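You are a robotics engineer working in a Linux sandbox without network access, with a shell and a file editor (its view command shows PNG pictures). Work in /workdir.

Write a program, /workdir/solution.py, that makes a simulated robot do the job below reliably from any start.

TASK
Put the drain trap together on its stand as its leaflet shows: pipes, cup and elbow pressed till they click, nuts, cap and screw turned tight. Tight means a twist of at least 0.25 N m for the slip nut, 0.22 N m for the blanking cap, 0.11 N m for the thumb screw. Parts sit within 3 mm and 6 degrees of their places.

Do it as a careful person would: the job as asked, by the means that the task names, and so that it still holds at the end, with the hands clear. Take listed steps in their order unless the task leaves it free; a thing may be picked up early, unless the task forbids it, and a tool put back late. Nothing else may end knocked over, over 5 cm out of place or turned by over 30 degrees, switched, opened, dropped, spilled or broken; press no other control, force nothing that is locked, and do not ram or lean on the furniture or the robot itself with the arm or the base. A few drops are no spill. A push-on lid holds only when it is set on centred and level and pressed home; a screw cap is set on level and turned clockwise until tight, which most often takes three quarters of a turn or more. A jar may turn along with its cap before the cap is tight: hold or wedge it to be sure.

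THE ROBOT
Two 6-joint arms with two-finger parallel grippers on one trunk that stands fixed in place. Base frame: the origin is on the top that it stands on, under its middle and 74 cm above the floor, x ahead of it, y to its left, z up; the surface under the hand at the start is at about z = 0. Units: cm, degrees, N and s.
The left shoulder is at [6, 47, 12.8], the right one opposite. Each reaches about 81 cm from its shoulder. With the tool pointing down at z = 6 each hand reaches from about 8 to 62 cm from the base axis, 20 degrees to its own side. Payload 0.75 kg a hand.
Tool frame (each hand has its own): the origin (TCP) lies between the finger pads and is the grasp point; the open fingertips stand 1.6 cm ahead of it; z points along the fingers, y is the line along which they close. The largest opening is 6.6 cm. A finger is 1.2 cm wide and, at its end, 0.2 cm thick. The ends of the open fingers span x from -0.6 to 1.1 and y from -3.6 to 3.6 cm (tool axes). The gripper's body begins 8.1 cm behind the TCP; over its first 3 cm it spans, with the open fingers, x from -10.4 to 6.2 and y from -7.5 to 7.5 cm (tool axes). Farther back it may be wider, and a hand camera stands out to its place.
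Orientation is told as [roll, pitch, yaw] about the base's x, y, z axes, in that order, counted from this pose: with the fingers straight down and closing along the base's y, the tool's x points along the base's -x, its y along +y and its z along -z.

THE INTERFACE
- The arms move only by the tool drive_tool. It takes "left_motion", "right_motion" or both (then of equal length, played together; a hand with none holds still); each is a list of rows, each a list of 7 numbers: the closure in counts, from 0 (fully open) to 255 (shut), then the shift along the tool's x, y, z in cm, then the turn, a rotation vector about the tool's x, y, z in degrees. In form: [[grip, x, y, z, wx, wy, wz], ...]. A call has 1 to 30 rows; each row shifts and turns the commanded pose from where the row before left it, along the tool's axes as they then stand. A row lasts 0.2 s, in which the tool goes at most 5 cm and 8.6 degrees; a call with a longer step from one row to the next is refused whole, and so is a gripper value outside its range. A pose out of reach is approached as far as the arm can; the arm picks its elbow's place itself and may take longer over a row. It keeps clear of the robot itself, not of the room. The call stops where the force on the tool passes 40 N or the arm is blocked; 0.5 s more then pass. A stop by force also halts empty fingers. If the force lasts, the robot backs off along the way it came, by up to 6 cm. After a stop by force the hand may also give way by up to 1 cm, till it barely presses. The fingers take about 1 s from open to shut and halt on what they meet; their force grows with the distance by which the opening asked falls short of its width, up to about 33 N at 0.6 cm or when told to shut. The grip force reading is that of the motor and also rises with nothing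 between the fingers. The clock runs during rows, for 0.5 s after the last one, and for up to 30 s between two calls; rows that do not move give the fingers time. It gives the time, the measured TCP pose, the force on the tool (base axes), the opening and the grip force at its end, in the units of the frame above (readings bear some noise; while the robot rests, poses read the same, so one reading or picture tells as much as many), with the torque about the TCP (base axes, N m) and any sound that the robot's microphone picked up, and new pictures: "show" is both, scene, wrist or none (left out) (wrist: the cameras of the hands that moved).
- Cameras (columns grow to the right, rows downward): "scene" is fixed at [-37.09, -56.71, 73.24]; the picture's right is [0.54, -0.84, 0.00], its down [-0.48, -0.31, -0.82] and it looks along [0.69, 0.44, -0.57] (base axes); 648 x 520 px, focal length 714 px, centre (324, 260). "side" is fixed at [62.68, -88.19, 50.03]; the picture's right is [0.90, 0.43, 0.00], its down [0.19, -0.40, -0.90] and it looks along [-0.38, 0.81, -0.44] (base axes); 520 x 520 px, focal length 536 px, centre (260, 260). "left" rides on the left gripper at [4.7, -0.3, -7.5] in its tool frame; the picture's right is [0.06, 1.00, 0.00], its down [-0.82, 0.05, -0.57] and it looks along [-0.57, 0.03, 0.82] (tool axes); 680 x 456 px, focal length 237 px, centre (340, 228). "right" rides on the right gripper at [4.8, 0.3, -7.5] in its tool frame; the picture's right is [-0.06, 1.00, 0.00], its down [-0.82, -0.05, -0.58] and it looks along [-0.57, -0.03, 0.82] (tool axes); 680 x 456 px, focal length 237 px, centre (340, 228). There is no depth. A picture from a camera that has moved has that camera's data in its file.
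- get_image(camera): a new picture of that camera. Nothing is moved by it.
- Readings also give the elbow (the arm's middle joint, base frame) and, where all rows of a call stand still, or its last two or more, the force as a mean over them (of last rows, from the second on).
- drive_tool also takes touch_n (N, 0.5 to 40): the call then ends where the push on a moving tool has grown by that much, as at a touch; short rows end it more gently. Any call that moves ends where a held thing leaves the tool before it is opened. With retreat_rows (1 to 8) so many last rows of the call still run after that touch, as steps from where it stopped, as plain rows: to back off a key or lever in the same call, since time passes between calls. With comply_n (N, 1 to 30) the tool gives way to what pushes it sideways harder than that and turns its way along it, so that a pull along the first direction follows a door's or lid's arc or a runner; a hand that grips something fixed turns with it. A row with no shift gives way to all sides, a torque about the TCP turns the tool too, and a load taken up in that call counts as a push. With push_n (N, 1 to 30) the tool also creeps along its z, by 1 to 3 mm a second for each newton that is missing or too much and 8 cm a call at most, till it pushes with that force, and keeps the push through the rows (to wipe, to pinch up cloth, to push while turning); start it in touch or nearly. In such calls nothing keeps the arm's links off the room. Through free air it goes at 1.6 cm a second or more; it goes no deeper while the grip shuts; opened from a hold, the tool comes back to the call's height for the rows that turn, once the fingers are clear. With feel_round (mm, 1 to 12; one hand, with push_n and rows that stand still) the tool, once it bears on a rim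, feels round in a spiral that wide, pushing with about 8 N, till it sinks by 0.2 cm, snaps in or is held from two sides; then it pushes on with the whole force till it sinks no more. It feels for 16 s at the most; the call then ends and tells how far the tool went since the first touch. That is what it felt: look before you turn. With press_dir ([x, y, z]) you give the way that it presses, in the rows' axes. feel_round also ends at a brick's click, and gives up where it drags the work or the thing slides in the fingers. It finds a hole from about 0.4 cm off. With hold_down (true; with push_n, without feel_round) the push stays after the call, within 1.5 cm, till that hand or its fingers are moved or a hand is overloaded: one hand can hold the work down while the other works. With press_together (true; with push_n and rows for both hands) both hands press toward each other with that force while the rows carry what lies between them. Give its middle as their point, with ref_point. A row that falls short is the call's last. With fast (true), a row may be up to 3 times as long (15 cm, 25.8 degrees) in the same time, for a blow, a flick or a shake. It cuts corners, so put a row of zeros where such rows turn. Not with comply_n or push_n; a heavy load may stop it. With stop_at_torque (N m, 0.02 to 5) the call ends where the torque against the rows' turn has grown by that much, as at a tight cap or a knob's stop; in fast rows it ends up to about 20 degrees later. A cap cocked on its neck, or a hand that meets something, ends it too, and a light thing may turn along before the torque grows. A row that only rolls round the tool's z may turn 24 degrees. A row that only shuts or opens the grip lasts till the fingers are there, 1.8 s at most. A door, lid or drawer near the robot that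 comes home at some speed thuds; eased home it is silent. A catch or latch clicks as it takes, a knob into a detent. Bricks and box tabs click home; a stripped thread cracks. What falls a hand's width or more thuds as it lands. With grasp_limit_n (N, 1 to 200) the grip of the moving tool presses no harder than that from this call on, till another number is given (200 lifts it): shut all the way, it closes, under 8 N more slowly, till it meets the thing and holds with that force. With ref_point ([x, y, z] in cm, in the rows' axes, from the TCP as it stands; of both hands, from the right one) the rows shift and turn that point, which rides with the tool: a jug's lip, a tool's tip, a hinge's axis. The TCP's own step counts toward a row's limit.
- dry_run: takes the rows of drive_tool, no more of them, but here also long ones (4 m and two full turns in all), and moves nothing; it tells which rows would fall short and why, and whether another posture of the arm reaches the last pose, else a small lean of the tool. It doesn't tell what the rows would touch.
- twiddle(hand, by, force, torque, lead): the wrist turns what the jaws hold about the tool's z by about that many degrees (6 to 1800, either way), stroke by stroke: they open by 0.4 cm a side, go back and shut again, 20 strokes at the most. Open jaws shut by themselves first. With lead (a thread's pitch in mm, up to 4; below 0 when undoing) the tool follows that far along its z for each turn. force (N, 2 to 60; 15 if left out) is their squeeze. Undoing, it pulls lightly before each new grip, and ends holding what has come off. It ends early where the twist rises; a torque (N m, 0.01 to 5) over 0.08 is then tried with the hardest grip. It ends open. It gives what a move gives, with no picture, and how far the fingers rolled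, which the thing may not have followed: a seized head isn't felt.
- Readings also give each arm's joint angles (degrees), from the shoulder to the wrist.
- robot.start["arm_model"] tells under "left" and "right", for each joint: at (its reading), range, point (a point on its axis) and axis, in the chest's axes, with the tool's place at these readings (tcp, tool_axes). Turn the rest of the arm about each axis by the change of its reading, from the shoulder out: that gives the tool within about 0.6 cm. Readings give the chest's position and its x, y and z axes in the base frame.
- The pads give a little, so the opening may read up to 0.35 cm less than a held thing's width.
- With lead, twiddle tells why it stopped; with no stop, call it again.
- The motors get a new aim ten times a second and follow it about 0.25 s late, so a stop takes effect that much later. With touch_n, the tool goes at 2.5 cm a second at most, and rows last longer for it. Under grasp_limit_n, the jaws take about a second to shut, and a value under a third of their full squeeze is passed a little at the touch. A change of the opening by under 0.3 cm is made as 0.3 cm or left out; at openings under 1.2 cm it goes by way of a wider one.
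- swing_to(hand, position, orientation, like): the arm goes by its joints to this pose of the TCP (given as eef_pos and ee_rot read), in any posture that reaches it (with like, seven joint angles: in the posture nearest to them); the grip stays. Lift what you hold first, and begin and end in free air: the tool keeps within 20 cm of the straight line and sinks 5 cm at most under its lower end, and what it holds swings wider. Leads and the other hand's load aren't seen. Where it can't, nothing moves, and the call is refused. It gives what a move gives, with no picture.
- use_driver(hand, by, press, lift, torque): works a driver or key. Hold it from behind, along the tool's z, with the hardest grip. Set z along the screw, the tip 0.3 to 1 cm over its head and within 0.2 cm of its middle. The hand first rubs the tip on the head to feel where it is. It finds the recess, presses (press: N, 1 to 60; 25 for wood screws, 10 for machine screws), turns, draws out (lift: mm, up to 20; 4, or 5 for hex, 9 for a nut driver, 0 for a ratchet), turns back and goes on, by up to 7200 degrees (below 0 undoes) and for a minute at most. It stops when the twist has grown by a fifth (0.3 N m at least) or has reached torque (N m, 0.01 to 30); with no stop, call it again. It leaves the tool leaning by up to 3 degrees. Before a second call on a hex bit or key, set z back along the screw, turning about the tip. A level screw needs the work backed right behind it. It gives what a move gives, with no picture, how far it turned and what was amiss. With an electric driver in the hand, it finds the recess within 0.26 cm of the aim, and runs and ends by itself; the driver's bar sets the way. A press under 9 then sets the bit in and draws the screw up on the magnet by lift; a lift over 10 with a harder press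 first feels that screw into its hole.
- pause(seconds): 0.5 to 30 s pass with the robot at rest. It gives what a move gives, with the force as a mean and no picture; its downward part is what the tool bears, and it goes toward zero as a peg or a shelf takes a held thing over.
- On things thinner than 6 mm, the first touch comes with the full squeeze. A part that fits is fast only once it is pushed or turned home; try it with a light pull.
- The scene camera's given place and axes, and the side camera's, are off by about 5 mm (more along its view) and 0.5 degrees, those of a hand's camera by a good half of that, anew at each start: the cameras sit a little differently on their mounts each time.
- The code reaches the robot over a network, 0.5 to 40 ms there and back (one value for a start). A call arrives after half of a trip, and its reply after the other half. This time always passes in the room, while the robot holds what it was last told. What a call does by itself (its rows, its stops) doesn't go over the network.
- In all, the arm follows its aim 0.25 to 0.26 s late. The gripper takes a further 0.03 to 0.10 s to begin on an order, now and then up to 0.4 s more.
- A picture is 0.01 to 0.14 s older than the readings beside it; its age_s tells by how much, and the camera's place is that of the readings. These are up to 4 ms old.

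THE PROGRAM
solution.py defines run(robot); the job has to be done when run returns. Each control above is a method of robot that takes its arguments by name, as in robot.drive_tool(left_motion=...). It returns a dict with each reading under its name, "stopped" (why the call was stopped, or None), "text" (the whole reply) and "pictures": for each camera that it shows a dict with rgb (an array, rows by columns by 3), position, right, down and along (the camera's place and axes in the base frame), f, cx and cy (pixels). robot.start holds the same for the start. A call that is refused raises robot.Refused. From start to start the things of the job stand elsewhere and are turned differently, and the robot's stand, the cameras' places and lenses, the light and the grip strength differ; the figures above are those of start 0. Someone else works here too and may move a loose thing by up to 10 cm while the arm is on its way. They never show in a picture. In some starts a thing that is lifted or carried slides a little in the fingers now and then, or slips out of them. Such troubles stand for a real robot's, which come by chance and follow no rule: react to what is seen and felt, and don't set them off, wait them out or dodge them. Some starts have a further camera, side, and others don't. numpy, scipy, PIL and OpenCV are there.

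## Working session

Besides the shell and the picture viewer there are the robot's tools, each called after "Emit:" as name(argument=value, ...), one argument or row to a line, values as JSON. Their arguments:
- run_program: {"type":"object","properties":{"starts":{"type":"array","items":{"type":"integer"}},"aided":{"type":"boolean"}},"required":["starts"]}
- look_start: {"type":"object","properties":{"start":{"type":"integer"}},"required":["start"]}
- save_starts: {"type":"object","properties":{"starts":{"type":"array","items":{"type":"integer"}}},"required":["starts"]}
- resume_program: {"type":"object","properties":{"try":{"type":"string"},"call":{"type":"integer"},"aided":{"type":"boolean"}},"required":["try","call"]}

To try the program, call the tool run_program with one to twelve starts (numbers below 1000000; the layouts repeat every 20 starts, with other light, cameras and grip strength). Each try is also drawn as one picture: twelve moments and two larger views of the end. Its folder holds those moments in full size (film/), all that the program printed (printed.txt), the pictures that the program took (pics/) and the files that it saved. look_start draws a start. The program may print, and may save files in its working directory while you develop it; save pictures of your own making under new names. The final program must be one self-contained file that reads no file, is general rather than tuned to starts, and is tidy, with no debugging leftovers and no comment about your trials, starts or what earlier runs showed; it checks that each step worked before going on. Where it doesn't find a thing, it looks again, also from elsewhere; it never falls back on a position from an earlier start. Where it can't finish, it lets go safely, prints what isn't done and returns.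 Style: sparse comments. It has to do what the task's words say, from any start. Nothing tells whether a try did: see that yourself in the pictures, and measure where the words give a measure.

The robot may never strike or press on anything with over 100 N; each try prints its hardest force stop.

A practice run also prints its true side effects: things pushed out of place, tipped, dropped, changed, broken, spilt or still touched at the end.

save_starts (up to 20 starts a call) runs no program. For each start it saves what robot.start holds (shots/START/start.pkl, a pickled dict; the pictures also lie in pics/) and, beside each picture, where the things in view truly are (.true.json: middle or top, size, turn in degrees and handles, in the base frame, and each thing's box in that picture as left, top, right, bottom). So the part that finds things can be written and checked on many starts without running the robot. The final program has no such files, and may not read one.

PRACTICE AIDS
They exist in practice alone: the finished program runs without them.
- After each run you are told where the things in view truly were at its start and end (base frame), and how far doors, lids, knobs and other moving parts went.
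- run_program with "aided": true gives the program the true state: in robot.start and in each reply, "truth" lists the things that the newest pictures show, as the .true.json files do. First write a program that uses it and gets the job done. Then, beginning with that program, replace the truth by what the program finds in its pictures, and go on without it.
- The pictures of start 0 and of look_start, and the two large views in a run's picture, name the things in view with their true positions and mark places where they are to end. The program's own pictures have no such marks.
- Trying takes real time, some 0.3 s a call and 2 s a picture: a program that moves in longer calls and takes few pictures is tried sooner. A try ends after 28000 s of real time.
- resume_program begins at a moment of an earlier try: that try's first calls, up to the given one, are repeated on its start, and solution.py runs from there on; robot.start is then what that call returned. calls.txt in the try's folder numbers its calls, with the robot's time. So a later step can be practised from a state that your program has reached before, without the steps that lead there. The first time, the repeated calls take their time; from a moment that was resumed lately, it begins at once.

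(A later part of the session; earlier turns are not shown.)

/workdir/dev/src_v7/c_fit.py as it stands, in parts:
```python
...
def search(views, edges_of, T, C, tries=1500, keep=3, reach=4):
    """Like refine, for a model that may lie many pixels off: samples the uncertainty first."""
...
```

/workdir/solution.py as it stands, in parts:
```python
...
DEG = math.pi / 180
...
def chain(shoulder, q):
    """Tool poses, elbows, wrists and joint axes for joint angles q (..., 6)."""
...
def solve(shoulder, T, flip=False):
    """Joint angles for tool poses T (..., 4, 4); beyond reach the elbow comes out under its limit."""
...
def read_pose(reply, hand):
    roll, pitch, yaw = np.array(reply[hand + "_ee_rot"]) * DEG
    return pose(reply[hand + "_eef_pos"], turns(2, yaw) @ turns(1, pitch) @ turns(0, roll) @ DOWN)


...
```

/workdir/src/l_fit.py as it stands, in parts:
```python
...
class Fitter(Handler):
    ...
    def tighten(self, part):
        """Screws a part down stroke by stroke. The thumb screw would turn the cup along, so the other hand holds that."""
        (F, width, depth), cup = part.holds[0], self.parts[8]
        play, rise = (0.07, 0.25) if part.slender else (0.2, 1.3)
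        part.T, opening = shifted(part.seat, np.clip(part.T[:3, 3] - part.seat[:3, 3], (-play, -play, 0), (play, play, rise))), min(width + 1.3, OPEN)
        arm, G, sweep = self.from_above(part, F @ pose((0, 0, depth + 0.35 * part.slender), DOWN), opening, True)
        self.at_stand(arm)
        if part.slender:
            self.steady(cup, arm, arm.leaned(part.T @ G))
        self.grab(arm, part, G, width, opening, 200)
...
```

```bash
cd /workdir; cat runs/039_start*/log.txt | grep -oE "(left|right) hand out of reach.*joint [0-9, ]+ at its end" | sed -E 's/out of reach.*joint/joint/' | sort | uniq -c; cat > dev/lim.py <<'E'
import sys,re,glob,pickle,numpy as np,os
os.chdir('/tmp');g={};exec(compile(open('/workdir/solution.py').read(),'s','exec'),g);globals().update(g)
def load(p):
    f=open(p,'rb');o=[]
    while 1:
        try:o.append(pickle.load(f))
        except Exception:return o
out={}
for d in sorted(glob.glob('/workdir/runs/%s_start*'%sys.argv[1])):
    C={c['n']:c for c in load(d+'/calls.pkl')}
    for l in open(d+'/log.txt'):
        m=re.match(r' +#(\d+) .*(left|right) hand out of reach.*row (\d+) \(row \d+: (.*?)[;(]',l)
        if m and int(m.group(1)) in C:
            c=C[int(m.group(1))];h=c['h'];T=read_pose({h+'_eef_pos':c['eef_pos'],h+'_ee_rot':c['ee_rot']},h);S=np.array([6,47 if h=='left' else -47,12.8]);q=solve(S,T)
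            out.setdefault((h,m.group(4)),[]).append((d[-2:],int(m.group(1)),(q/DEG).round().astype(int).tolist(),chain(S,q)[2].round().tolist()))
for k,v in out.items():
    print(k,len(v))
    for x in v[::max(len(v)//9,1)]: print('   ',*x)
E
python3 dev/lim.py 039; grep -h "leant" runs/039*/log.txt | cut -c1-140 | head -5;  grep -c "out of reach, appr" runs/038*/log.txt | tr '\n' ' '
```

```text
     21 left hand joint 5 at its end
      3 left hand joint 6 at its end
      1 right hand joint 2 at its end
      6 right hand joint 2, 4 at its end
     24 right hand joint 4 at its end
      1 right hand joint 4, 5 at its end
    135 right hand joint 5 at its end
      1 right hand joint 5, 6 at its end
     36 right hand joint 6 at its end
('left', "the arm would meet the robot's body") 41
    20 531 [-77, 27, 49, 1, 88, -29] [17.0, 0.0, 44.0]
    25 779 [-76, 12, 64, 52, 54, -52] [16.0, 7.0, 48.0]
    28 246 [-77, 37, 69, -1, 28, -2] [18.0, -3.0, 25.0]
    30 84 [-77, 35, 52, 12, 72, -151] [18.0, -4.0, 36.0]
    38 97 [-77, 29, 66, 32, 72, 129] [17.0, -1.0, 34.0]
    38 156 [-77, -22, 130, 43, 22, 176] [11.0, 25.0, 34.0]
    39 765 [-77, 27, 62, -22, 126, -63] [17.0, -1.0, 37.0]
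    39 794 [-77, 33, 70, -9, 121, 39] [18.0, -2.0, 28.0]
    39 805 [-74, -39, 150, -8, 74, 17] [10.0, 34.0, 29.0]
    39 815 [-74, -32, 157, -9, 59, 16] [10.0, 34.0, 24.0]
    39 825 [-66, -26, 157, -8, 53, 22] [12.0, 34.0, 23.0]
('left', 'the arm is stretched') 21
    20 539 [-64, 3, 17, -2, 110, -32] [14.0, 31.0, 71.0]
    20 545 [-64, 4, 11, -2, 112, -33] [13.0, 32.0, 71.0]
    20 547 [-66, 4, 11, 0, 112, -33] [12.0, 32.0, 71.0]
    30 684 [-76, 41, 15, 26, 91, -8] [18.0, -1.0, 48.0]
    30 689 [-76, 42, 14, 27, 91, -8] [18.0, -1.0, 48.0]
    30 693 [-77, 38, 24, 29, 86, -11] [17.0, -2.0, 47.0]
    30 697 [-75, 42, 17, 19, 89, -9] [19.0, -2.0, 46.0]
    30 700 [-74, 49, 13, 13, 107, -9] [21.0, -4.0, 42.0]
    30 702 [-74, 48, 15, 15, 106, -10] [20.0, -4.0, 42.0]
    30 704 [-75, 49, 13, 17, 108, -11] [20.0, -4.0, 42.0]
    38 109 [-67, 28, 15, 24, 113, 123] [22.0, 10.0, 58.0]
('right', "the arm would meet the robot's body") 282
    20 716 [77, -5, 104, -22, 60, -92] [14.0, -15.0, 39.0]
    24 524 [77, -19, 95, -28, 89, -77] [12.0, -23.0, 50.0]
    24 580 [76, -30, 106, -6, 85, -21] [11.0, -29.0, 49.0]
    24 670 [-172, -12, 94, -43, 138, 69] [-23.0, -51.0, 48.0]
    24 731 [-103, -6, 67, -74, 168, -1] [-1.0, -75.0, 58.0]
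    24 787 [-103, -6, 68, -71, 168, 1] [-1.0, -75.0, 58.0]
    27 172 [77, 12, 40, -115, 49, -41] [14.0, -12.0, 59.0]
    28 417 [77, 3, 98, -23, 118, 54] [14.0, -11.0, 37.0]
    28 513 [77, -20, 99, -65, 126, -100] [12.0, -23.0, 49.0]
    38 176 [77, 19, 108, -52, 68, -69] [15.0, -9.0, 21.0]
('right', 'the arm is stretched') 25
    20 718 [74, 23, 15, -20, 119, -114] [16.0, -13.0, 62.0]
    20 723 [76, 23, 18, -22, 118, -110] [15.0, -11.0, 61.0]
    21 718 [57, 8, 17, 1, 117, 14] [18.0, -28.0, 69.0]
    21 752 [66, -5, 18, -9, 120, 15] [10.0, -38.0, 73.0]
    27 183 [72, 22, 15, -120, 50, -19] [17.0, -14.0, 62.0]
    27 185 [73, 24, 11, -120, 46, -22] [16.0, -13.0, 62.0]
    27 273 [12, 35, 17, 76, 31, 85] [51.0, -37.0, 52.0]
    27 277 [35, 43, 15, 28, 39, 120] [47.0, -18.0, 47.0]
    28 341 [75, 50, 15, -46, 113, -7] [20.0, 5.0, 40.0]
    28 361 [71, 51, 11, -50, 124, -19] [23.0, 4.0, 41.0]
    28 376 [45, 53, 14, -36, 95, -81] [45.0, -8.0, 38.0]
    28 381 [59, 63, 18, -97, 87, -84] [37.0, 4.0, 26.0]
    28 691 [38, 4, 16, 1, 98, -157] [20.0, -36.0, 71.0]
('right', 'joint 5 at its end ') 135
    20 733 [76, 17, 13, -12, 123, -145] [13.0, -19.0, 66.0]
    24 697 [-176, -12, 85, -49, 145, 65] [-22.0, -49.0, 52.0]
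    24 829 [-108, -2, 69, -63, 169, -1] [-4.0, -78.0, 55.0]
    27 678 [76, 36, 30, -10, 126, -171] [18.0, 2.0, 46.0]
    28 482 [67, -16, 92, -57, 126, -110] [17.0, -22.0, 50.0]
    28 546 [77, -18, 99, -64, 126, -82] [12.0, -22.0, 48.0]
    28 598 [77, -13, 90, -65, 125, -69] [13.0, -20.0, 50.0]
    39 767 [43, 40, 17, 27, 122, -30] [42.0, -14.0, 48.0]
    39 827 [49, 9, 62, 40, 125, -89] [32.0, -18.0, 51.0]
('right', 'joint 5, 6 at its end ') 1
    20 737 [62, 7, 24, 5, 124, -175] [18.0, -25.0, 68.0]
('left', 'the arm would meet the other arm') 8
    21 600 [-74, 15, 78, -12, 88, -117] [18.0, 5.0, 39.0]
    21 619 [-69, 30, 59, -14, 91, -130] [24.0, 0.0, 36.0]
    21 628 [-61, 43, 40, -17, 94, -145] [32.0, -1.0, 35.0]
    28 395 [-42, 12, 111, -97, 29, 131] [34.0, 22.0, 25.0]
    39 935 [-58, 32, 40, 0, 108, 73] [32.0, 5.0, 45.0]
    39 938 [-58, 30, 41, 1, 107, 73] [32.0, 6.0, 45.0]
    39 940 [-58, 29, 45, 1, 104, 73] [32.0, 6.0, 45.0]
    39 941 [-58, 29, 41, 1, 107, 73] [31.0, 6.0, 46.0]
('right', 'the arm would meet the other arm') 8
    21 633 [55, 16, 59, 6, 98, 132] [31.0, -11.0, 47.0]
    21 635 [55, 16, 60, 6, 98, 132] [30.0, -11.0, 47.0]
    21 636 [56, 16, 60, 6, 97, 132] [30.0, -11.0, 47.0]
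    21 645 [60, 20, 54, -2, 105, 135] [28.0, -9.0, 47.0]
    28 378 [60, 61, 29, -105, 87, -79] [35.0, 4.0, 22.0]
    28 392 [51, 70, 21, -175, 88, -92] [44.0, 0.0, 17.0]
    28 397 [52, 69, 21, -175, 89, -92] [43.0, 0.0, 17.0]
    39 932 [69, 31, 66, 90, 116, -77] [24.0, -0.0, 32.0]
('right', 'joint 4 at its end ') 24
    27 131 [71, 13, 68, -175, 117, -54] [20.0, -7.0, 46.0]
    27 133 [71, 13, 68, -175, 117, -55] [20.0, -7.0, 46.0]
    27 135 [71, 13, 68, -175, 116, -55] [20.0, -7.0, 46.0]
    27 137 [71, 13, 68, -175, 116, -55] [20.0, -7.0, 46.0]
    27 232 [67, 5, 99, 173, 61, -161] [21.0, -12.0, 35.0]
    27 253 [37, 4, 103, 174, 60, -105] [35.0, -25.0, 34.0]
    27 275 [-1, 9, 94, 174, 66, 3] [46.0, -48.0, 35.0]
    27 282 [-10, 26, 55, 174, 66, 16] [54.0, -55.0, 41.0]
    27 284 [-14, 26, 56, 174, 70, 20] [53.0, -59.0, 41.0]
    27 286 [-19, 27, 57, 174, 72, 23] [52.0, -63.0, 40.0]
    27 297 [-21, 27, 97, 174, 120, 3] [47.0, -62.0, 20.0]
    27 312 [27, 38, 50, 163, 11, 54] [53.0, -23.0, 34.0]
('right', 'joint 6 at its end ') 36
    27 208 [56, 5, 79, -29, 42, 176] [27.0, -15.0, 45.0]
    27 660 [73, 25, 62, -2, 104, -175] [20.0, -1.0, 40.0]
    27 665 [74, 24, 60, -2, 106, -175] [19.0, -1.0, 41.0]
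    27 672 [75, 26, 50, -2, 113, -175] [19.0, -1.0, 44.0]
    27 684 [75, 24, 61, -15, 108, -175] [18.0, -1.0, 40.0]
    28 637 [57, -7, 39, -30, 102, -175] [16.0, -32.0, 69.0]
    28 665 [48, -32, 63, -2, 74, -176] [9.0, -44.0, 67.0]
    28 675 [42, -35, 77, -1, 62, -175] [12.0, -42.0, 63.0]
    28 683 [34, -22, 44, 5, 80, -175] [11.0, -44.0, 71.0]
('right', 'joint 4, 5 at its end ') 1
    27 272 [2, 12, 94, 173, 125, -62] [47.0, -46.0, 32.0]
('right', 'joint 2 at its end ') 1
    28 385 [51, 70, 16, -158, 90, -89] [44.0, -0.0, 20.0]
('right', 'joint 2, 4 at its end ') 6
    28 387 [48, 72, 13, -175, 86, -90] [46.0, -2.0, 19.0]
    28 388 [49, 72, 15, -175, 87, -90] [46.0, -2.0, 19.0]
    28 389 [50, 72, 15, -175, 86, -91] [45.0, -1.0, 18.0]
    28 390 [50, 70, 21, -175, 89, -91] [45.0, -1.0, 17.0]
    28 391 [51, 70, 20, -175, 88, -92] [44.0, -0.0, 18.0]
    28 396 [52, 70, 21, -175, 88, -92] [43.0, 0.0, 17.0]
('right', "the arm can't take that pose from this posture") 1
    28 692 [61, -35, 61, -20, 74, -168] [6.0, -46.0, 68.0]
('left', 'joint 5 at its end ') 21
    29 349 [-44, 29, 35, 15, 126, -153] [40.0, 15.0, 49.0]
    30 711 [-74, 51, 22, 15, 125, -26] [21.0, -7.0, 35.0]
    30 716 [-74, 51, 24, 14, 125, -27] [21.0, -7.0, 35.0]
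    30 720 [-73, 50, 25, 12, 126, -28] [22.0, -6.0, 35.0]
    38 113 [-69, 19, 31, 18, 126, 116] [20.0, 11.0, 59.0]
    38 115 [-69, 19, 35, 19, 126, 112] [20.0, 10.0, 57.0]
    39 755 [-76, 27, 62, -21, 126, -62] [17.0, -1.0, 37.0]
    39 768 [-77, 27, 62, -23, 125, -63] [17.0, -1.0, 37.0]
    39 779 [-77, 26, 65, -21, 125, -58] [17.0, -0.0, 36.0]
    39 786 [-76, 36, 59, -9, 125, 39] [19.0, -4.0, 31.0]
    39 790 [-76, 36, 59, -9, 125, 41] [19.0, -4.0, 31.0]
('left', 'joint 6 at its end ') 3
    38 112 [-66, -15, 75, 9, 91, 175] [16.0, 25.0, 58.0]
    38 116 [-54, -26, 135, 10, 17, 175] [18.0, 30.0, 33.0]
    38 134 [-67, -21, 132, -3, 22, 176] [15.0, 26.0, 32.0]
   #390 t823 drive_tool : right hand out of reach, approached as far as the arm can: row 5 (row 5: joint 2, 4 at its end (1 is at the should
   #391 t825 drive_tool : right hand out of reach, approached as far as the arm can: row 8 (row 8: joint 2, 4 at its end (1 is at the should
   #392 t827 drive_tool : right hand out of reach, approached as far as the arm can: row 8 (row 8: the arm would meet the other arm; short b
   #393 t828 drive_tool : the right forearm leant on something, up to 6 N
   #394 t829 drive_tool : the right forearm leant on something, up to 6 N
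runs/038_start0/log.txt:0 runs/038_start10/log.txt:0 runs/038_start13/log.txt:0 runs/038_start14/log.txt:0 runs/038_start15/log.txt:0 runs/038_start16/log.txt:0 runs/038_start17/log.txt:0 runs/038_start18/log.txt:0 runs/038_start2/log.txt:0 runs/038_start3/log.txt:0 runs/038_start5/log.txt:0 runs/038_start7/log.txt:0 
```

```bash
cd /workdir; for s in 20 21 24 25 26 27 30 31 39; do echo -n "$s: "; grep -E "VARIANT|POPTEST" runs/039_start$s/log.txt | python3 -c "
import sys,re
for l in sys.stdin:
    w=l.split()
    if w[1]=='POPTEST': print('P%s:%.1f%s'%(w[2],float(w[3]),'!' if w[4]!='0' else '-'),end=' ')
    else:
        m=re.search(r'VARIANT (\d) (\w+) \[(.*?)\] (\d+) \[(.*?)\] \[.*?\] \[.*?\] \[(.*?)\] (\d+) end (\d)',l)
        print('V%s(z%s f%s dz%s u%s>%s)'%(m[1],re.sub(r'np.float64|[()]','',m[3])[3:],m[4],m[5].split()[2],m[6].replace(', ',''),m[8]),end=' ')
print()"; done
```

```text
20: P1:0.7! P2:5.6- P3:1.4! V1(z0 f19 dz0. u0000>0) P0:5.6- P1:2.1! V2(z2 f19 dz-0.09 u00>0) P2:1.4! V3(z0 f27 dz0.02 u00001>1) V4(z0 f17 dz0.01 u0011>1) V0(z0 f19 dz-0.02 u01>1) V1(z0 f19 dz-0. u0000>0) P3:2.1! V2(z2 f19 dz-0.1 u00>0) V3(z0 f27 dz-0.01 u00000>0) P0:5.6- V4(z0 f17 dz-0.13 u0000>0) 
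21: P2:4.2! P3:1.4! V2(z2 f19 dz-0.14 u00>0) P0:5.6- P1:1.4! V3(z2 f31 dz-0.17 u00000>0) P2:5.6- P3:1.4! V4(z2 f17 dz-0.12 u0000>0) P0:5.6- P1:2.1! V0(z2 f19 dz-0.13 u00>0) P2:5.6- P3:1.4! V1(z2 f23 dz-0.14 u0000>0) P0:5.6- P1:2.1! V2(z2 f19 dz-0.13 u00>0) P2:5.6- P3:2.1! V3(z2 f27 dz-0.15 u00000>0) P0:5.6! V4(z0 f15 dz0.01 u0011>1) V0(z0 f19 dz-0.01 u00>0) P1:2.1! V1(z2 f19 dz-0.12 u0000>0) P2:3.5! V2(z0 f19 dz-0.04 u00>0) P3:2.1! V3(z2 f31 dz-0.09 u00000>0) 
24: 
25: P2:2.8! P3:0.7! V1(z0 f15 dz-0. u0000>0) P0:5.6- V2(z0 f15 dz-0.01 u00>0) P1:1.4! V3(z2 f23 dz-0.13 u00000>0) P2:5.6! V4(z0 f11 dz0.01 u0000>0) V0(z0 f15 dz0.02 u00>0) P3:2.1! V1(z2 f15 dz-0.19 u0000>0) 
26: P3:2.1! V2(z2 f19 dz-0.1 u00>0) P0:4.9! P1:0.7! V3(z0 f27 dz0. u00000>0) P2:5.6- P3:1.4! V4(z2 f19 dz-0.11 u0000>0) P0:2.8! V0(z0 f19 dz0.01 u00>0) P1:1.4! V1(z2 f23 dz-0.14 u0000>0) P2:5.6- 
27: P0:5.6- P1:2.8! V3(z2 f27 dz-0.06 u00001>0) P2:5.6- P3:1.4! V4(z2 f19 dz-0.09 u0000>0) P0:5.6- P1:1.4- V0(z0 f19 dz0.02 u00>0) P2:4.2! V1(z0 f19 dz0. u0000>0) 
30: P3:1.4! V1(z2 f23 dz-0.13 u0000>0) P0:5.6- P1:0.7! P2:4.9! V2(z0 f19 dz-0.03 u00>0) P3:2.1! V3(z2 f27 dz-0.09 u00000>0) P0:4.9! V4(z0 f19 dz0.01 u0000>0) P1:1.4! V0(z2 f19 dz-0.17 u00>0) P2:5.6! V1(z0 f19 dz0. u0001>1) V2(z0 f19 dz-0.02 u00>0) P3:1.4! V3(z2 f27 dz-0.09 u00000>0) P0:5.6- P1:1.4! V4(z2 f19 dz-0.12 u0000>0) 
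31: P0:5.6- P1:1.4! V2(z2 f19 dz-0.1 u00>0) P2:5.6- P3:2.1! V3(z2 f27 dz-0.1 u00000>0) P0:5.6- P1:1.4! V4(z2 f19 dz-0.14 u0000>0) P2:5.6- V0(z0 f15 dz-0.01 u00>0) P3:2.1! V1(z2 f19 dz-0.13 u0001>0) P0:5.6- P1:1.4! V2(z2 f19 dz-0.11 u00>0) P2:2.8! P3:2.1! V3(z2 f27 dz-0.11 u00000>0) P0:5.6- P1:1.4! V4(z2 f17 dz-0.14 u0000>0) P2:1.4! P3:2.1! V0(z2 f19 dz-0.15 u01>1) V1(z0 f19 dz0. u0001>1) V2(z0 f19 dz0. u00>0) P0:3.5! V3(z0 f27 dz0. u00000>0) P1:1.4! V4(z2 f17 dz-0.12 u0000>0) P2:5.6- P3:2.1! V0(z2 f19 dz-0.13 u00>0) P0:5.6- P1:1.4! V1(z2 f19 dz-0.1 u0000>0) 
39: P0:5.6- P1:2.8- V0(z2 f19 dz-0.08 u00>0) P2:3.5! P3:1.4! V1(z2 f15 dz-0.09 u0000>0) P0:5.6- P1:1.4! V2(z2 f19 dz-0.1 u01>0) P2:5.6- V3(z2 f27 dz-0.12 u00000>0) P3:2.1! V4(z2 f19 dz-0.1 u0000>0) P0:5.6- P1:2.1! V0(z2 f19 dz-0.12 u00>0) P2:5.6- P3:1.4! V1(z2 f19 dz-0.1 u0000>0) P0:5.6! V2(z0 f19 dz0. u00>0) P1:1.4! V3(z2 f27 dz-0.14 u00000>0) P2:5.6- P3:1.4! V4(z2 f17 dz-0.11 u0000>0) P0:5.6- P1:1.4! V0(z2 f19 dz-0.11 u01>1) V1(z0 f15 dz-0.01 u0000>0) P2:5.6- P3:1.4! V2(z2 f19 dz-0.13 u00>0) P0:5.6- P1:1.4! V3(z2 f27 dz-0.09 u00001>1) V4(z0 f17 dz0. u0000>0) 
```

```bash
cd /workdir; for s in 31 26; do echo == $s; awk '/steady/{f=1} f' runs/039_start$s/log.txt | grep -vE "watch|hold |down|spy|hardest press of base, trunk or arm so far: [0-9]+ N$|TRUE turning|eased" | sed -E 's/ drive_tool//; s/thumb screw/screw/; s/believed.*//' | cut -c1-150 | head -48; done
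```

```text
== 31
#836 steady left 1.34 18 [-46.0, 33.0, 90.0, -97.0, 75.0, -57.0]
#843 grab 0.11 5.30 5.34 F 12.3 0.0
#844 TRUE !steady waste cup [ 0.  1. 18.] tilt 0 yaw 107.00 
#851 grab 0.08 1.64 1.74 F 12.1 32.9
#853 piece 254.67 -0.04 [2.9  2.06 7.09] 0.05 1
#854 TRUE !stroke screw [-0.2  0.9 20.5] tilt 1 yaw 149.00 
#863 piece 254.98 0.03 [0.21 0.17 4.33] 0.06 1
#864 TRUE !stroke screw [-0.2  0.9 20.4] tilt 1 yaw -104.00 
#872 piece 254.37 -0.02 [-4.56 -7.32  0.  ] 0.04 1
#873 TRUE !stroke screw [-0.1  0.9 20.4] tilt 1 yaw 3.00 
#882 piece 254.55 -0.05 [1.75 2.62 4.24] 0.06 1
#883 TRUE !stroke screw [-0.1  1.  20.3] tilt 1 yaw 108.00 
   #894 t1241 : hardest press of base, trunk or arm so far: 59 N | stopped in row 3 (right hand): the torque grew by the amount asked
#894 piece 17.02 0.02 [1.8 5.4 5.3] -0.13 0
#895 TRUE !stroke screw [-0.1  1.  20.3] tilt 0 yaw 92.00 
#904 snug [0.13 0.16 0.16 0.14 0.17 0.18 0.18 0.2  0.21]
#911 TRUE tight screw [-0.1  1.  20.3] tilt 0 yaw 86.00 
#911 TRUE step screw [-0.1  1.  20.3] tilt 0 yaw 86.00 
== step done screw at t 1259 cpu 91
#917 confirm 25.34 25.38
#919 confirm 23.17 23.29
#921 grab 0.13 2.73 2.90 F 0.0 32.8
#923 options 0.93 4.45 3.80
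#923 TRUE held strainer dome [21.   0.6  6. ] tilt 0 yaw 104.00 
#926 host waste flange sure 0.60 score 0.58 n131 [-0.04 -0.04  0.08]
#947 TRUE put strainer dome [-0.1  1.  21.2] tilt 0 yaw 134.00 
#947 TRUE step strainer dome [-0.1  1.  21.2] tilt 0 yaw 134.00 
== step done strainer dome at t 1313 cpu 94
#954 END t 1322.20
#955 TRUE END long pipe [-0.1  1.  13. ] tilt 0 yaw 80.00 
#955 TRUE END waste cup [-0.1  1.  18. ] tilt 0 yaw 106.00 
#955 TRUE END waste gasket [-0.1  1.  20.1] tilt 0 yaw 56.00 
#955 TRUE END waste flange [-0.1  1.  19.8] tilt 0 yaw 70.00 
#955 TRUE END screw [-0.1  1.  20.3] tilt 0 yaw 86.00 
#955 TRUE END strainer dome [-0.1  1.  21.2] tilt 0 yaw 134.00 
== 26
#647 steady right 1.36 19 [43.0, 38.0, 79.0, 94.0, 77.0, 63.0]
#659 grab 0.06 5.33 5.34 F 0.0 16.7
#660 TRUE !steady waste cup [-0.1  1.2 18.2] tilt 0 yaw -163.00 
#667 grab 0.11 1.63 1.74 F 33.7 16.2
#669 piece 254.65 0.22 [-4.65  7.23  0.41] 0.03 1
#670 TRUE !stroke screw [-0.3  1.2 20.7] tilt 1 yaw 46.00 
#680 piece 254.71 0.00 [ 0.03 -0.58  2.59] 0.01 1
#681 TRUE !stroke screw [-0.3  1.3 20.6] tilt 1 yaw 151.00 
#691 piece 254.41 -0.08 [-0.88  2.41  1.67] 0.04 1
#692 TRUE !stroke screw [-0.3  1.2 20.5] tilt 1 yaw -105.00 
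#703 piece 254.83 -0.13 [ 2.48 -4.17  7.36] 0.08 1
#704 TRUE !stroke screw [-0.3  1.2 20.4] tilt 1 yaw 1.00 
   #714 t1035 : stopped in row 9 (left hand): the torque grew by the amount asked
#714 piece 86.42 -0.05 [ 2.4 -1.1  0.3] -0.16 1
#715 TRUE !stroke screw [-0.3  1.2 20.5] tilt 1 yaw -75.00 
#729 snug [0.14 0.14 0.12 0.17 0.18 0.15 0.18 0.2  0.18 0.17 0.17 0.18 0.14 0.17]
#736 TRUE tight screw [-0.1  1.1 20.4] tilt 0 yaw -82.00 
#736 TRUE step screw [-0.1  1.1 20.4] tilt 0 yaw -82.00 
== step done screw at t 1059 cpu 61
#751 pressed 15 [-0.08  0.1  -0.01] [0.2 0.1 0. ] [-2.4  4.   9.5] 1
   #752 t1084 : heard: snap
#752 pressed 19 [-0.04  0.09 -0.12] [0.2 0.1 0. ] [ 5.3 -6.9 21.4] 0
   #753 t1084 : heard: pop
   #755 t1086 : heard: snap
#755 TRUE !home screw [-0.1  1.1 20.3] tilt 0 yaw -81.00 
#761 confirm 12.96 15.28
#763 confirm 11.82 15.14
#765 grab 0.11 2.74 2.90 F 0.1 33.5
#767 swung [10.37  1.17  2.55  5.99  1.91  8.14  7.77  8.67  8.37  7.75 -3.92] score 0.26 n160 [-0.02 -0.02  0.08] [0.2 0.2 0. ]
#767 options inf 7.75 4.58
#769 slid [ 0.4   0.02 -0.34] [-0.6 13.6  0.5]
#779 confirm 24.18 23.98
#781 confirm 22.88 22.89
#783 grab 0.11 2.81 2.90 F 32.9 0.0
#785 options 1.10 5.23 4.58
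#785 TRUE held strainer dome [-14.5   2.6   6.5] tilt 0 yaw 41.00 
#788 host waste flange sure 0.58 score 0.57 n118 [-0.14 -0.    0.24]
   #804 t1170 : heard: pop
   #806 t1171 : heard: snap
#809 TRUE put strainer dome [-0.1  1.1 21.2] tilt 0 yaw 108.00 
#809 TRUE step strainer dome [-0.1  1.1 21.2] tilt 0 yaw 108.00 
== step done strainer dome at t 1174 cpu 67
#816 END t 1182.70
#817 TRUE END long pipe [-0.1  1.1 13. ] tilt 0 yaw 170.00 
#817 TRUE END pipe seal [-0.1  1.2 11.2] tilt 0 yaw 120.00 
#817 TRUE END slip nut [-0.1  1.1 10.9] tilt 0 yaw 116.00 
#817 TRUE END waste cup [-0.1  1.1 18. ] tilt 0 yaw -163.00 
#817 TRUE END waste gasket [-0.2  1.1 20.1] tilt 0 yaw 108.00 
```

```bash
cd /workdir; wc -l src/*.py; ls dev; grep -n "95" src/e_kin.py
```

```text
   113 src/a_geom.py
   176 src/b_shapes.py
   186 src/c_fit.py
    57 src/d_hand.py
    60 src/e_kin.py
   137 src/f_parts.py
   261 src/g_arm.py
   181 src/h_cell.py
   281 src/i_find.py
   168 src/j_plan.py
   179 src/k_handle.py
   381 src/l_fit.py
   142 src/m_job.py
  2322 total
c1.py
cal.pkl
cal2.py
ck.py
d1.py
d2.py
d3.py
d4.py
d5.py
d6.py
d7.py
dr.py
dr2.py
dv.py
e1.py
e2.py
e3.py
e4.py
e5.py
ed.py
el.py
fing.py
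fing2.py
g1.py
h1.py
harness.py
kin.py
kp.py
lg.sh
lib0.py
lim.py
m1.py
mk.sh
mock.py
mock2.py
mont.py
mv.py
mv2.py
mvs.py
o1.py
o2.py
o3.py
p1.py
p2.py
p3.py
pp.py
small.py
src_v1
src_v2
src_v3
src_v4
src_v5
src_v6
src_v7
standviews.pkl
steady_test.py
stiff.py
sv.py
t1.py
tl.py
tr.py
views.pkl
w1.py
w2.py
w3.py
w4.py
w5.py
w6.py
wm.py
x1.py
x10.py
x11.py
x12.py
x2.py
x3.py
x4.py
x5.py
x6.py
x7.py
x8.py
x9.py
5:UPPER, FORE, WRIST = np.array([5.955, 0, 30.0]), 30.0, 19.98
6:LIMITS = np.array([(-95, 95), (-100, 68), (20, 138), (-170, 170), (-102, 123), (-171, 171)]) * DEG
```

```bash
cd /workdir; cat src/e_kin.py src/g_arm.py
```

```text
# ---------------------------------------------------------------- arm kinematics

UPPER, FORE, WRIST = np.array([5.955, 0, 30.0]), 30.0, 19.98
LIMITS = np.array([(-95, 95), (-100, 68), (20, 138), (-170, 170), (-102, 123), (-171, 171)]) * DEG
DOWN = np.diag([-1.0, 1.0, -1.0])


def turns(axis, a):
    """Rotation matrices about one coordinate axis for an array of angles."""
    a = np.asarray(a, float)
    R = np.zeros(a.shape + (3, 3))
    i, j = (axis + 1) % 3, (axis + 2) % 3
    R[..., axis, axis] = 1
    R[..., i, i] = R[..., j, j] = np.cos(a)
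    R[..., j, i] = np.sin(a)
    R[..., i, j] = -R[..., j, i]
    return R


def chain(shoulder, q):
    """Tool poses, elbows, wrists and joint axes for joint angles q (..., 6)."""
    q = np.asarray(q, float)
    pan = turns(2, q[..., 0])
    fore = pan @ turns(1, q[..., 1] + q[..., 2])
    rolled = fore @ turns(2, q[..., 3])
    R = rolled @ turns(1, q[..., 4]) @ turns(2, q[..., 5])
    elbow = shoulder + pan @ turns(1, q[..., 1]) @ UPPER
    wrist = elbow + FORE * fore[..., 2]
    T = np.zeros(q.shape[:-1] + (4, 4))
    T[..., :3, :3], T[..., :3, 3], T[..., 3, 3] = R, wrist + WRIST * R[..., 2], 1
    axes = np.stack([pan[..., 2], pan[..., 1], pan[..., 1], fore[..., 2], rolled[..., 1], R[..., 2]], -2)
    return T, elbow, wrist, axes


def levers(shoulder, q, point):
    """The torque on each joint of a unit force that lifts a point of the tool."""
    T, elbow, wrist, axes = chain(shoulder, q)
    pivots = np.stack(np.broadcast_arrays(shoulder, shoulder, elbow, wrist, wrist, wrist), -2)
    return np.cross(axes, (T[..., :3, 3] + T[..., :3, :3] @ point)[..., None, :] - pivots)[..., 2]


def jacobian(shoulder, q):
    T, elbow, wrist, axes = chain(shoulder, q)
    levers = T[:3, 3] - np.array([shoulder, shoulder, elbow, wrist, wrist, wrist])
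    return np.c_[np.cross(axes, levers), axes].T


def solve(shoulder, T, flip=False):
    """Joint angles for tool poses T (..., 4, 4); beyond reach the elbow comes out under its limit."""
    w = T[..., :3, 3] - WRIST * T[..., :3, 2] - shoulder
    r, upper, lean = np.hypot(w[..., 0], w[..., 1]), norm(UPPER), math.atan2(UPPER[0], UPPER[2])
    bend = np.arccos(np.clip((r * r + w[..., 2] ** 2 - upper ** 2 - FORE ** 2) / (2 * upper * FORE), -1, 1))
    q0 = np.arctan2(w[..., 1], w[..., 0])
    q1 = np.arctan2(r, w[..., 2]) - np.arctan2(FORE * np.sin(bend), upper + FORE * np.cos(bend)) - lean
    R = np.swapaxes(turns(2, q0) @ turns(1, q1 + bend + lean), -1, -2) @ T[..., :3, :3]
    s = -1 if flip else 1
    return np.stack([q0, q1, bend + lean, np.arctan2(s * R[..., 1, 2], s * R[..., 0, 2]),
                     s * np.arccos(np.clip(R[..., 2, 2], -1, 1)), np.arctan2(s * R[..., 2, 1], -s * R[..., 2, 0])], -1)


# ---------------------------------------------------------------- one arm

FRICTION = np.array([0.16, 1.09, 0.41, 0.14, 0.22, 0.22]) * DEG
SAG = np.array([0, 0.028, 0.0134, 0.036, 0.0187, 0]) * DEG      # for each cm of the hand's lever
STIFFNESS = np.array([4300, 26500, 22700, 1000, 3700, 1000])    # N cm / rad
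WANDER = np.r_[np.ones(3) * 0.05, np.ones(3) * 0.12 * DEG]
OPEN, REACH = 6.6, 59.8


def read_pose(reply, hand):
    roll, pitch, yaw = np.array(reply[hand + "_ee_rot"]) * DEG
    return pose(reply[hand + "_eef_pos"], turns(2, yaw) @ turns(1, pitch) @ turns(0, roll) @ DOWN)


def counts(gap):
    return float(np.clip(255 * (1 - gap / OPEN), 0, 255))


class Ears:
    """Counts how often a push fit snaps home or pops open, and notes when something has fallen."""

    def __init__(self):
        self.snaps, self.pops, self.alarm = 0, 0, False

    def hear(self, reply):
        sounds = " ".join(re.findall(r"heard: (.*)", reply["text"]))
        self.snaps += sounds.count("snap")
        self.pops += sounds.count("pop")
        self.alarm |= "thud" in sounds or "crack" in sounds
        return reply


class Arm:
    """Drives one arm in the stand's frame, and learns from its camera how its readings are off."""

    def __init__(self, robot, name, ears):
        self.robot, self.name, self.ears, self.side = robot, name, ears, 1 if name == "left" else -1
        start = robot.start
        self.shoulder = np.round(np.add(start["chest position"], start["arm_model"][name]["point"][1]), 1)
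        self.take(start)
        self.reset_aim()
        self.grip, self.opening, self.held, self.width = counts(self.gap), OPEN, None, 0.0
        self.given_mount = inv(self.read) @ View(start["pictures"][name]).T
        self.mount, self.mount_spread = self.given_mount, spread(0.25, 0.25)
        # joint zeros, the shoulder's place, and a lasting and a passing error of the tool
        self.state = np.r_[np.zeros(6), self.shoulder, np.zeros(12)]
        self.doubt = np.diag(np.r_[np.array([1.2, 1, 1, 2.5, 2.5, 2.5]) * DEG, 1.4, 1.4, 0.3, 0.1, 0.1, 0.1, np.ones(3) * 0.3 * DEG, WANDER] ** 2)
        self.seen_at, self.wood = self.read, None

    def take(self, reply):
        self.read = read_pose(reply, self.name)
        self.q = solve(self.shoulder, self.read)
        self.gap, self.angles = reply[self.name + "_finger_gap"], list(reply[self.name + "_joint angles"])
        self.force = np.array(reply.get(self.name + "_mean force", reply[self.name + "_wrist_force"]))
        self.twist = float(-self.read[:3, 2] @ reply[self.name + "_torque"])

    def hold(self, part, in_hand):
        self.held, self.width, part.in_hand = part, self.gap, in_hand

    @property
    def joints(self):
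        return self.q + self.state[:6]

    @property
    def tool(self):
        return self.forward(self.joints)

    def tip(self):
        d = self.state[9:15] + self.state[15:]
        return pose(d[:3], rot(d[3:]))

    def forward(self, joints):
        return chain(self.state[6:9], joints)[0] @ self.tip()

    def inverse(self, T):
        return solve(self.state[6:9], T @ inv(self.tip()))

    def room(self, joints):
        """How far the joints are from their limits; below zero they are out of reach."""
        q = joints - self.state[:6]
        return np.minimum(q - LIMITS[:, 0], LIMITS[:, 1] - q).min(-1)

    def within_reach(self, T):
        wrist = apply(T, (0, 0, -WRIST)) - self.state[6:9]
        return shifted(T, wrist * (min(1, REACH / norm(wrist)) - 1))

    def leaned(self, T, point=(0, 0, 1)):
        """The pose T, leaning about a point of the tool as far as it takes to be within reach."""
        centre = apply(T, point)
        axis = unit(cross(apply(T, (0, 0, -WRIST)) - centre, self.state[6:9] - centre))
        for lean in np.arange(0, 30, 0.5) * DEG:
            L = twist(np.r_[0, 0, 0, axis * lean], centre) @ T
            if norm(apply(L, (0, 0, -WRIST)) - self.state[6:9]) < REACH:
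                break
        return L

    def learn_mount(self, picture):
        view = View(picture, self.mount)
        view.gap = self.gap
        fit = search([view], finger_edges, np.eye(4), self.mount_spread)
        if fit.score > 0.45:
            self.mount, self.mount_spread = inv(fit.T) @ self.mount, fit.C + spread(0.02, 0.03)

    def look(self, landmarks, blockers, picture=None):
        """A picture whose camera pose is fitted to the landmarks; view.sure is the quality of that fit."""
        picture = picture or self.ears.hear(self.robot.get_image(camera=self.name))["pictures"][self.name]
        self.read = View(picture).T @ inv(self.given_mount)
        self.q = solve(self.shoulder, self.read)
        way, turn = apart(self.read, self.seen_at)
        self.seen_at, keep = self.read, math.exp(-way / 10 - turn / 0.5)
        fade = np.r_[np.ones(15), np.ones(6) * keep]
        fade_in = np.r_[np.ones(6) * 0.03 * DEG, np.zeros(9), WANDER] ** 2 * (1.1 - keep * keep)
        self.state, self.doubt = self.state * fade, self.doubt * np.outer(fade, fade) + np.diag(fade_in)
        tool = self.tool
        view, centre = hand_view(picture, self.mount, tool, self.gap), pose(tool[:3, 3])
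        axes = np.kron(np.eye(2), tool[:3, :3])
        F = np.hstack([jacobian(self.state[6:9], self.joints), np.eye(6)[:, :3], axes, axes])
        C = F @ self.doubt @ F.T
        rough = np.trace(C[3:, 3:]) > (1.2 * DEG) ** 2

        def edges_of(_, T):
            return view.edges(place_all(landmarks, T @ inv(centre)), place_all(blockers, T @ inv(centre)) + near, 4.0)

        near = place(self.held.shapes, tool @ self.held.in_hand) if self.held else []
        fit = search([view], edges_of, centre, C + spread(0.05, 0.2), 8000 if rough else 600, 6 if rough else 2)
        view.picture, view.sure = picture, fit.score if fit.count > 25 else 0.0
        if view.sure > (0.42 if rough else 0.3):
            before = np.linalg.inv(C + spread(0.05, 0.2))
            d = untwist(inv(fit.T @ inv(centre)), tool[:3, 3])
            gained = np.linalg.inv(fit.C) - before
            mix = self.doubt @ F.T @ np.linalg.inv(np.eye(6) + gained @ C)
            self.state = self.state + mix @ np.linalg.solve(fit.C, d)
            self.doubt = self.doubt - mix @ gained @ F @ self.doubt
            for _ in range(2):
                rest = untwist(twist(F @ mix @ np.linalg.solve(fit.C, d), tool[:3, 3]) @ tool @ inv(self.tool), tool[:3, 3])
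                self.state = self.state + self.doubt @ F.T @ np.linalg.solve(F @ self.doubt @ F.T, rest)
            view.T = self.tool @ self.mount
        return view

    def loosen(self, times=1):
        """Allows for the stand's having been pushed or turned a little."""
        B = np.zeros((len(self.state), 3))
        B[6, 0] = B[7, 1] = 0.12
        B[[0, 6, 7], 2] = np.array([1, -self.state[7], self.state[6]]) * 0.3 * DEG
        self.doubt = self.doubt + times ** 2 * B @ B.T

    def send(self, rows, **options):
        for i in range(0, len(rows), 30):
            reply = self.robot.drive_tool(**{self.name + "_motion": np.array(rows[i:i + 30], float).tolist()}, **options)
            self.take(self.ears.hear(reply))
            lost = self.held and ("left the tool" in reply["text"] or self.gap < 0.4 * self.width)
            if lost or reply["stopped"] or "push_n" in options:
                self.reset_aim()
                break
        if lost:
            part, self.held = self.held, None
            part.T = part.T if part.placed else None
            raise Trouble("the %s has slipped out of the fingers" % part.name)
        return reply

    def reset_aim(self):
        self.aim, self.slack, self.adrift = self.q.copy(), np.zeros(6), True

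    def poise(self, q, push=0):
        """The aim that holds the joints at q against the arm's weight, and pushes down with that force."""
        load = push * levers(self.shoulder, q + self.state[:6], (0.25, 0, 1.3))
        return q + self.slack + SAG * levers(self.shoulder, q, -8 * EZ) - load / STIFFNESS

    def fix_aim(self):
        """After a stop the commanded pose is known only roughly; a swing to it makes it exact again."""
        if self.adrift:
            self.slack = np.zeros(6)
            aim = self.poise(self.q)
            T = chain(self.shoulder, aim)[0]
            R = T[:3, :3] @ DOWN
            angles = math.atan2(R[2, 1], R[2, 2]), -math.asin(R[2, 0]), math.atan2(R[1, 0], R[0, 0])
            try:
                reply = self.robot.swing_to(hand=self.name, position=T[:3, 3].tolist(), orientation=[a / DEG for a in angles], like=self.angles)
            except self.robot.Refused:
                return
            self.take(self.ears.hear(reply))
            self.aim, self.adrift = self.q.copy() if reply["stopped"] else aim, bool(reply["stopped"])

    def rows(self, aims):
        rows = []
        poses = chain(self.shoulder, np.vstack([self.aim, aims]))[0]
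        for A, B in zip(poses, poses[1:]):
            step = inv(A) @ B
            d = np.r_[step[:3, 3], rotvec(step[:3, :3]) / DEG]
            n = int(max(norm(d[:3]) / 4.9, norm(d[3:]) / 8.5)) + 1
            rows += [[self.grip, *(rot(-i / n * d[3:] * DEG) @ d[:3] / n), *(d[3:] / n)] for i in range(n)]
        self.aim = aims[-1]
        return rows

    def follow(self, path, rest=0, touching=False, **options):
        """Drives through joint angles, a row each, leading every joint by its friction."""
        path = np.asarray(path) - self.state[:6]
        lead, aims, was = self.aim - self.poise(self.q), [], self.q
        for step, aim in zip(np.diff(path, axis=0, prepend=[was]), self.poise(path)):
            lead = np.clip(lead + step * FRICTION / (0.06 * DEG), -FRICTION, FRICTION)
            aims.append(aim + lead)
        reply = self.send(self.rows(np.array(aims)) + [[self.grip] + [0] * 6] * rest, **options)
        if touching or reply["stopped"]:
            return reply
        lag = self.aim - self.poise(self.q)
        moved = ((self.q - was) * lead > 0) & (np.abs(self.q - was) > 0.15 * DEG) & (np.abs(lead) > 0.9 * FRICTION)
        amiss = lag - np.where(moved, lead, np.clip(lag, -FRICTION, FRICTION))
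        most = (2 if self.adrift else 0.7) * DEG
        self.slack = np.clip(self.slack + np.where(np.abs(amiss) > FRICTION, 0.7, 0.4) * amiss, -most, most)
        return reply

    def line(self, T, step=1.5):
        """Joint angles along the straight way to T, eased in and out."""
        now = self.tool
        way, turn = apart(now, T)
        n = int(max(way / step, turn / (5 * DEG))) + 2
        d = untwist(T @ inv(now), now[:3, 3])
        return self.inverse(np.array([twist(d * s, now[:3, 3]) @ now for s in eased(n)]))

    def glide(self, T, step=1.5, **options):
        path = self.line(T, step)
        if self.room(path).min() < -4 * DEG:
            raise Trouble("out of reach")
        return self.follow(path, **options)

    def settle(self, T, within=0.1, point=(0, 0, 0), scale=(1, 1, 1), tries=4):
        """Glides till a point of the tool is near its place."""
        for _ in range(tries):
            off = norm((apply(T, point) - apply(self.tool, point)) * scale)
            if off < within and apart(T, self.tool)[1] < 1.2 * DEG:
                break
            self.glide(T, rest=1)
        return norm((apply(T, point) - apply(self.tool, point)) * scale)

    def roll(self, degrees, step, **options):
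        count = max(math.ceil(abs(degrees) / step), 1)
        self.aim = self.aim + [0, 0, 0, 0, 0, degrees * DEG]
        return self.send([[self.grip, 0, 0, 0, 0, 0, degrees / count]] * count + [[self.grip] + [0] * 6] * 2, **options)

    def bear(self, T, push, **options):
        """Keeps the pose T and pushes down by the joints that carry the force, so that the hand does not tilt."""
        aim = self.poise(self.inverse(T) - self.state[:6], push)
        return self.send(self.rows(np.linspace(self.aim, aim, int(np.abs(aim - self.aim).max() / (0.6 * DEG)) + 2)[1:]), **options)

    def relax(self):
        self.bear(self.tool, 0)

    def feel_round(self, force):
        self.send([[self.grip] + [0] * 6] * 12, push_n=force, press_dir=(-self.tool[2, :3]).tolist(), feel_round=3)
        self.fix_aim()

    def fingers(self, gap, limit=200):
        self.grip = counts(gap)
        return self.send([[self.grip] + [0] * 6] * 2, grasp_limit_n=limit)


def eased(n):
    s = np.arange(1, n + 1) / n
    return s - 0.7 * np.sin(2 * math.pi * s) / (2 * math.pi)
```

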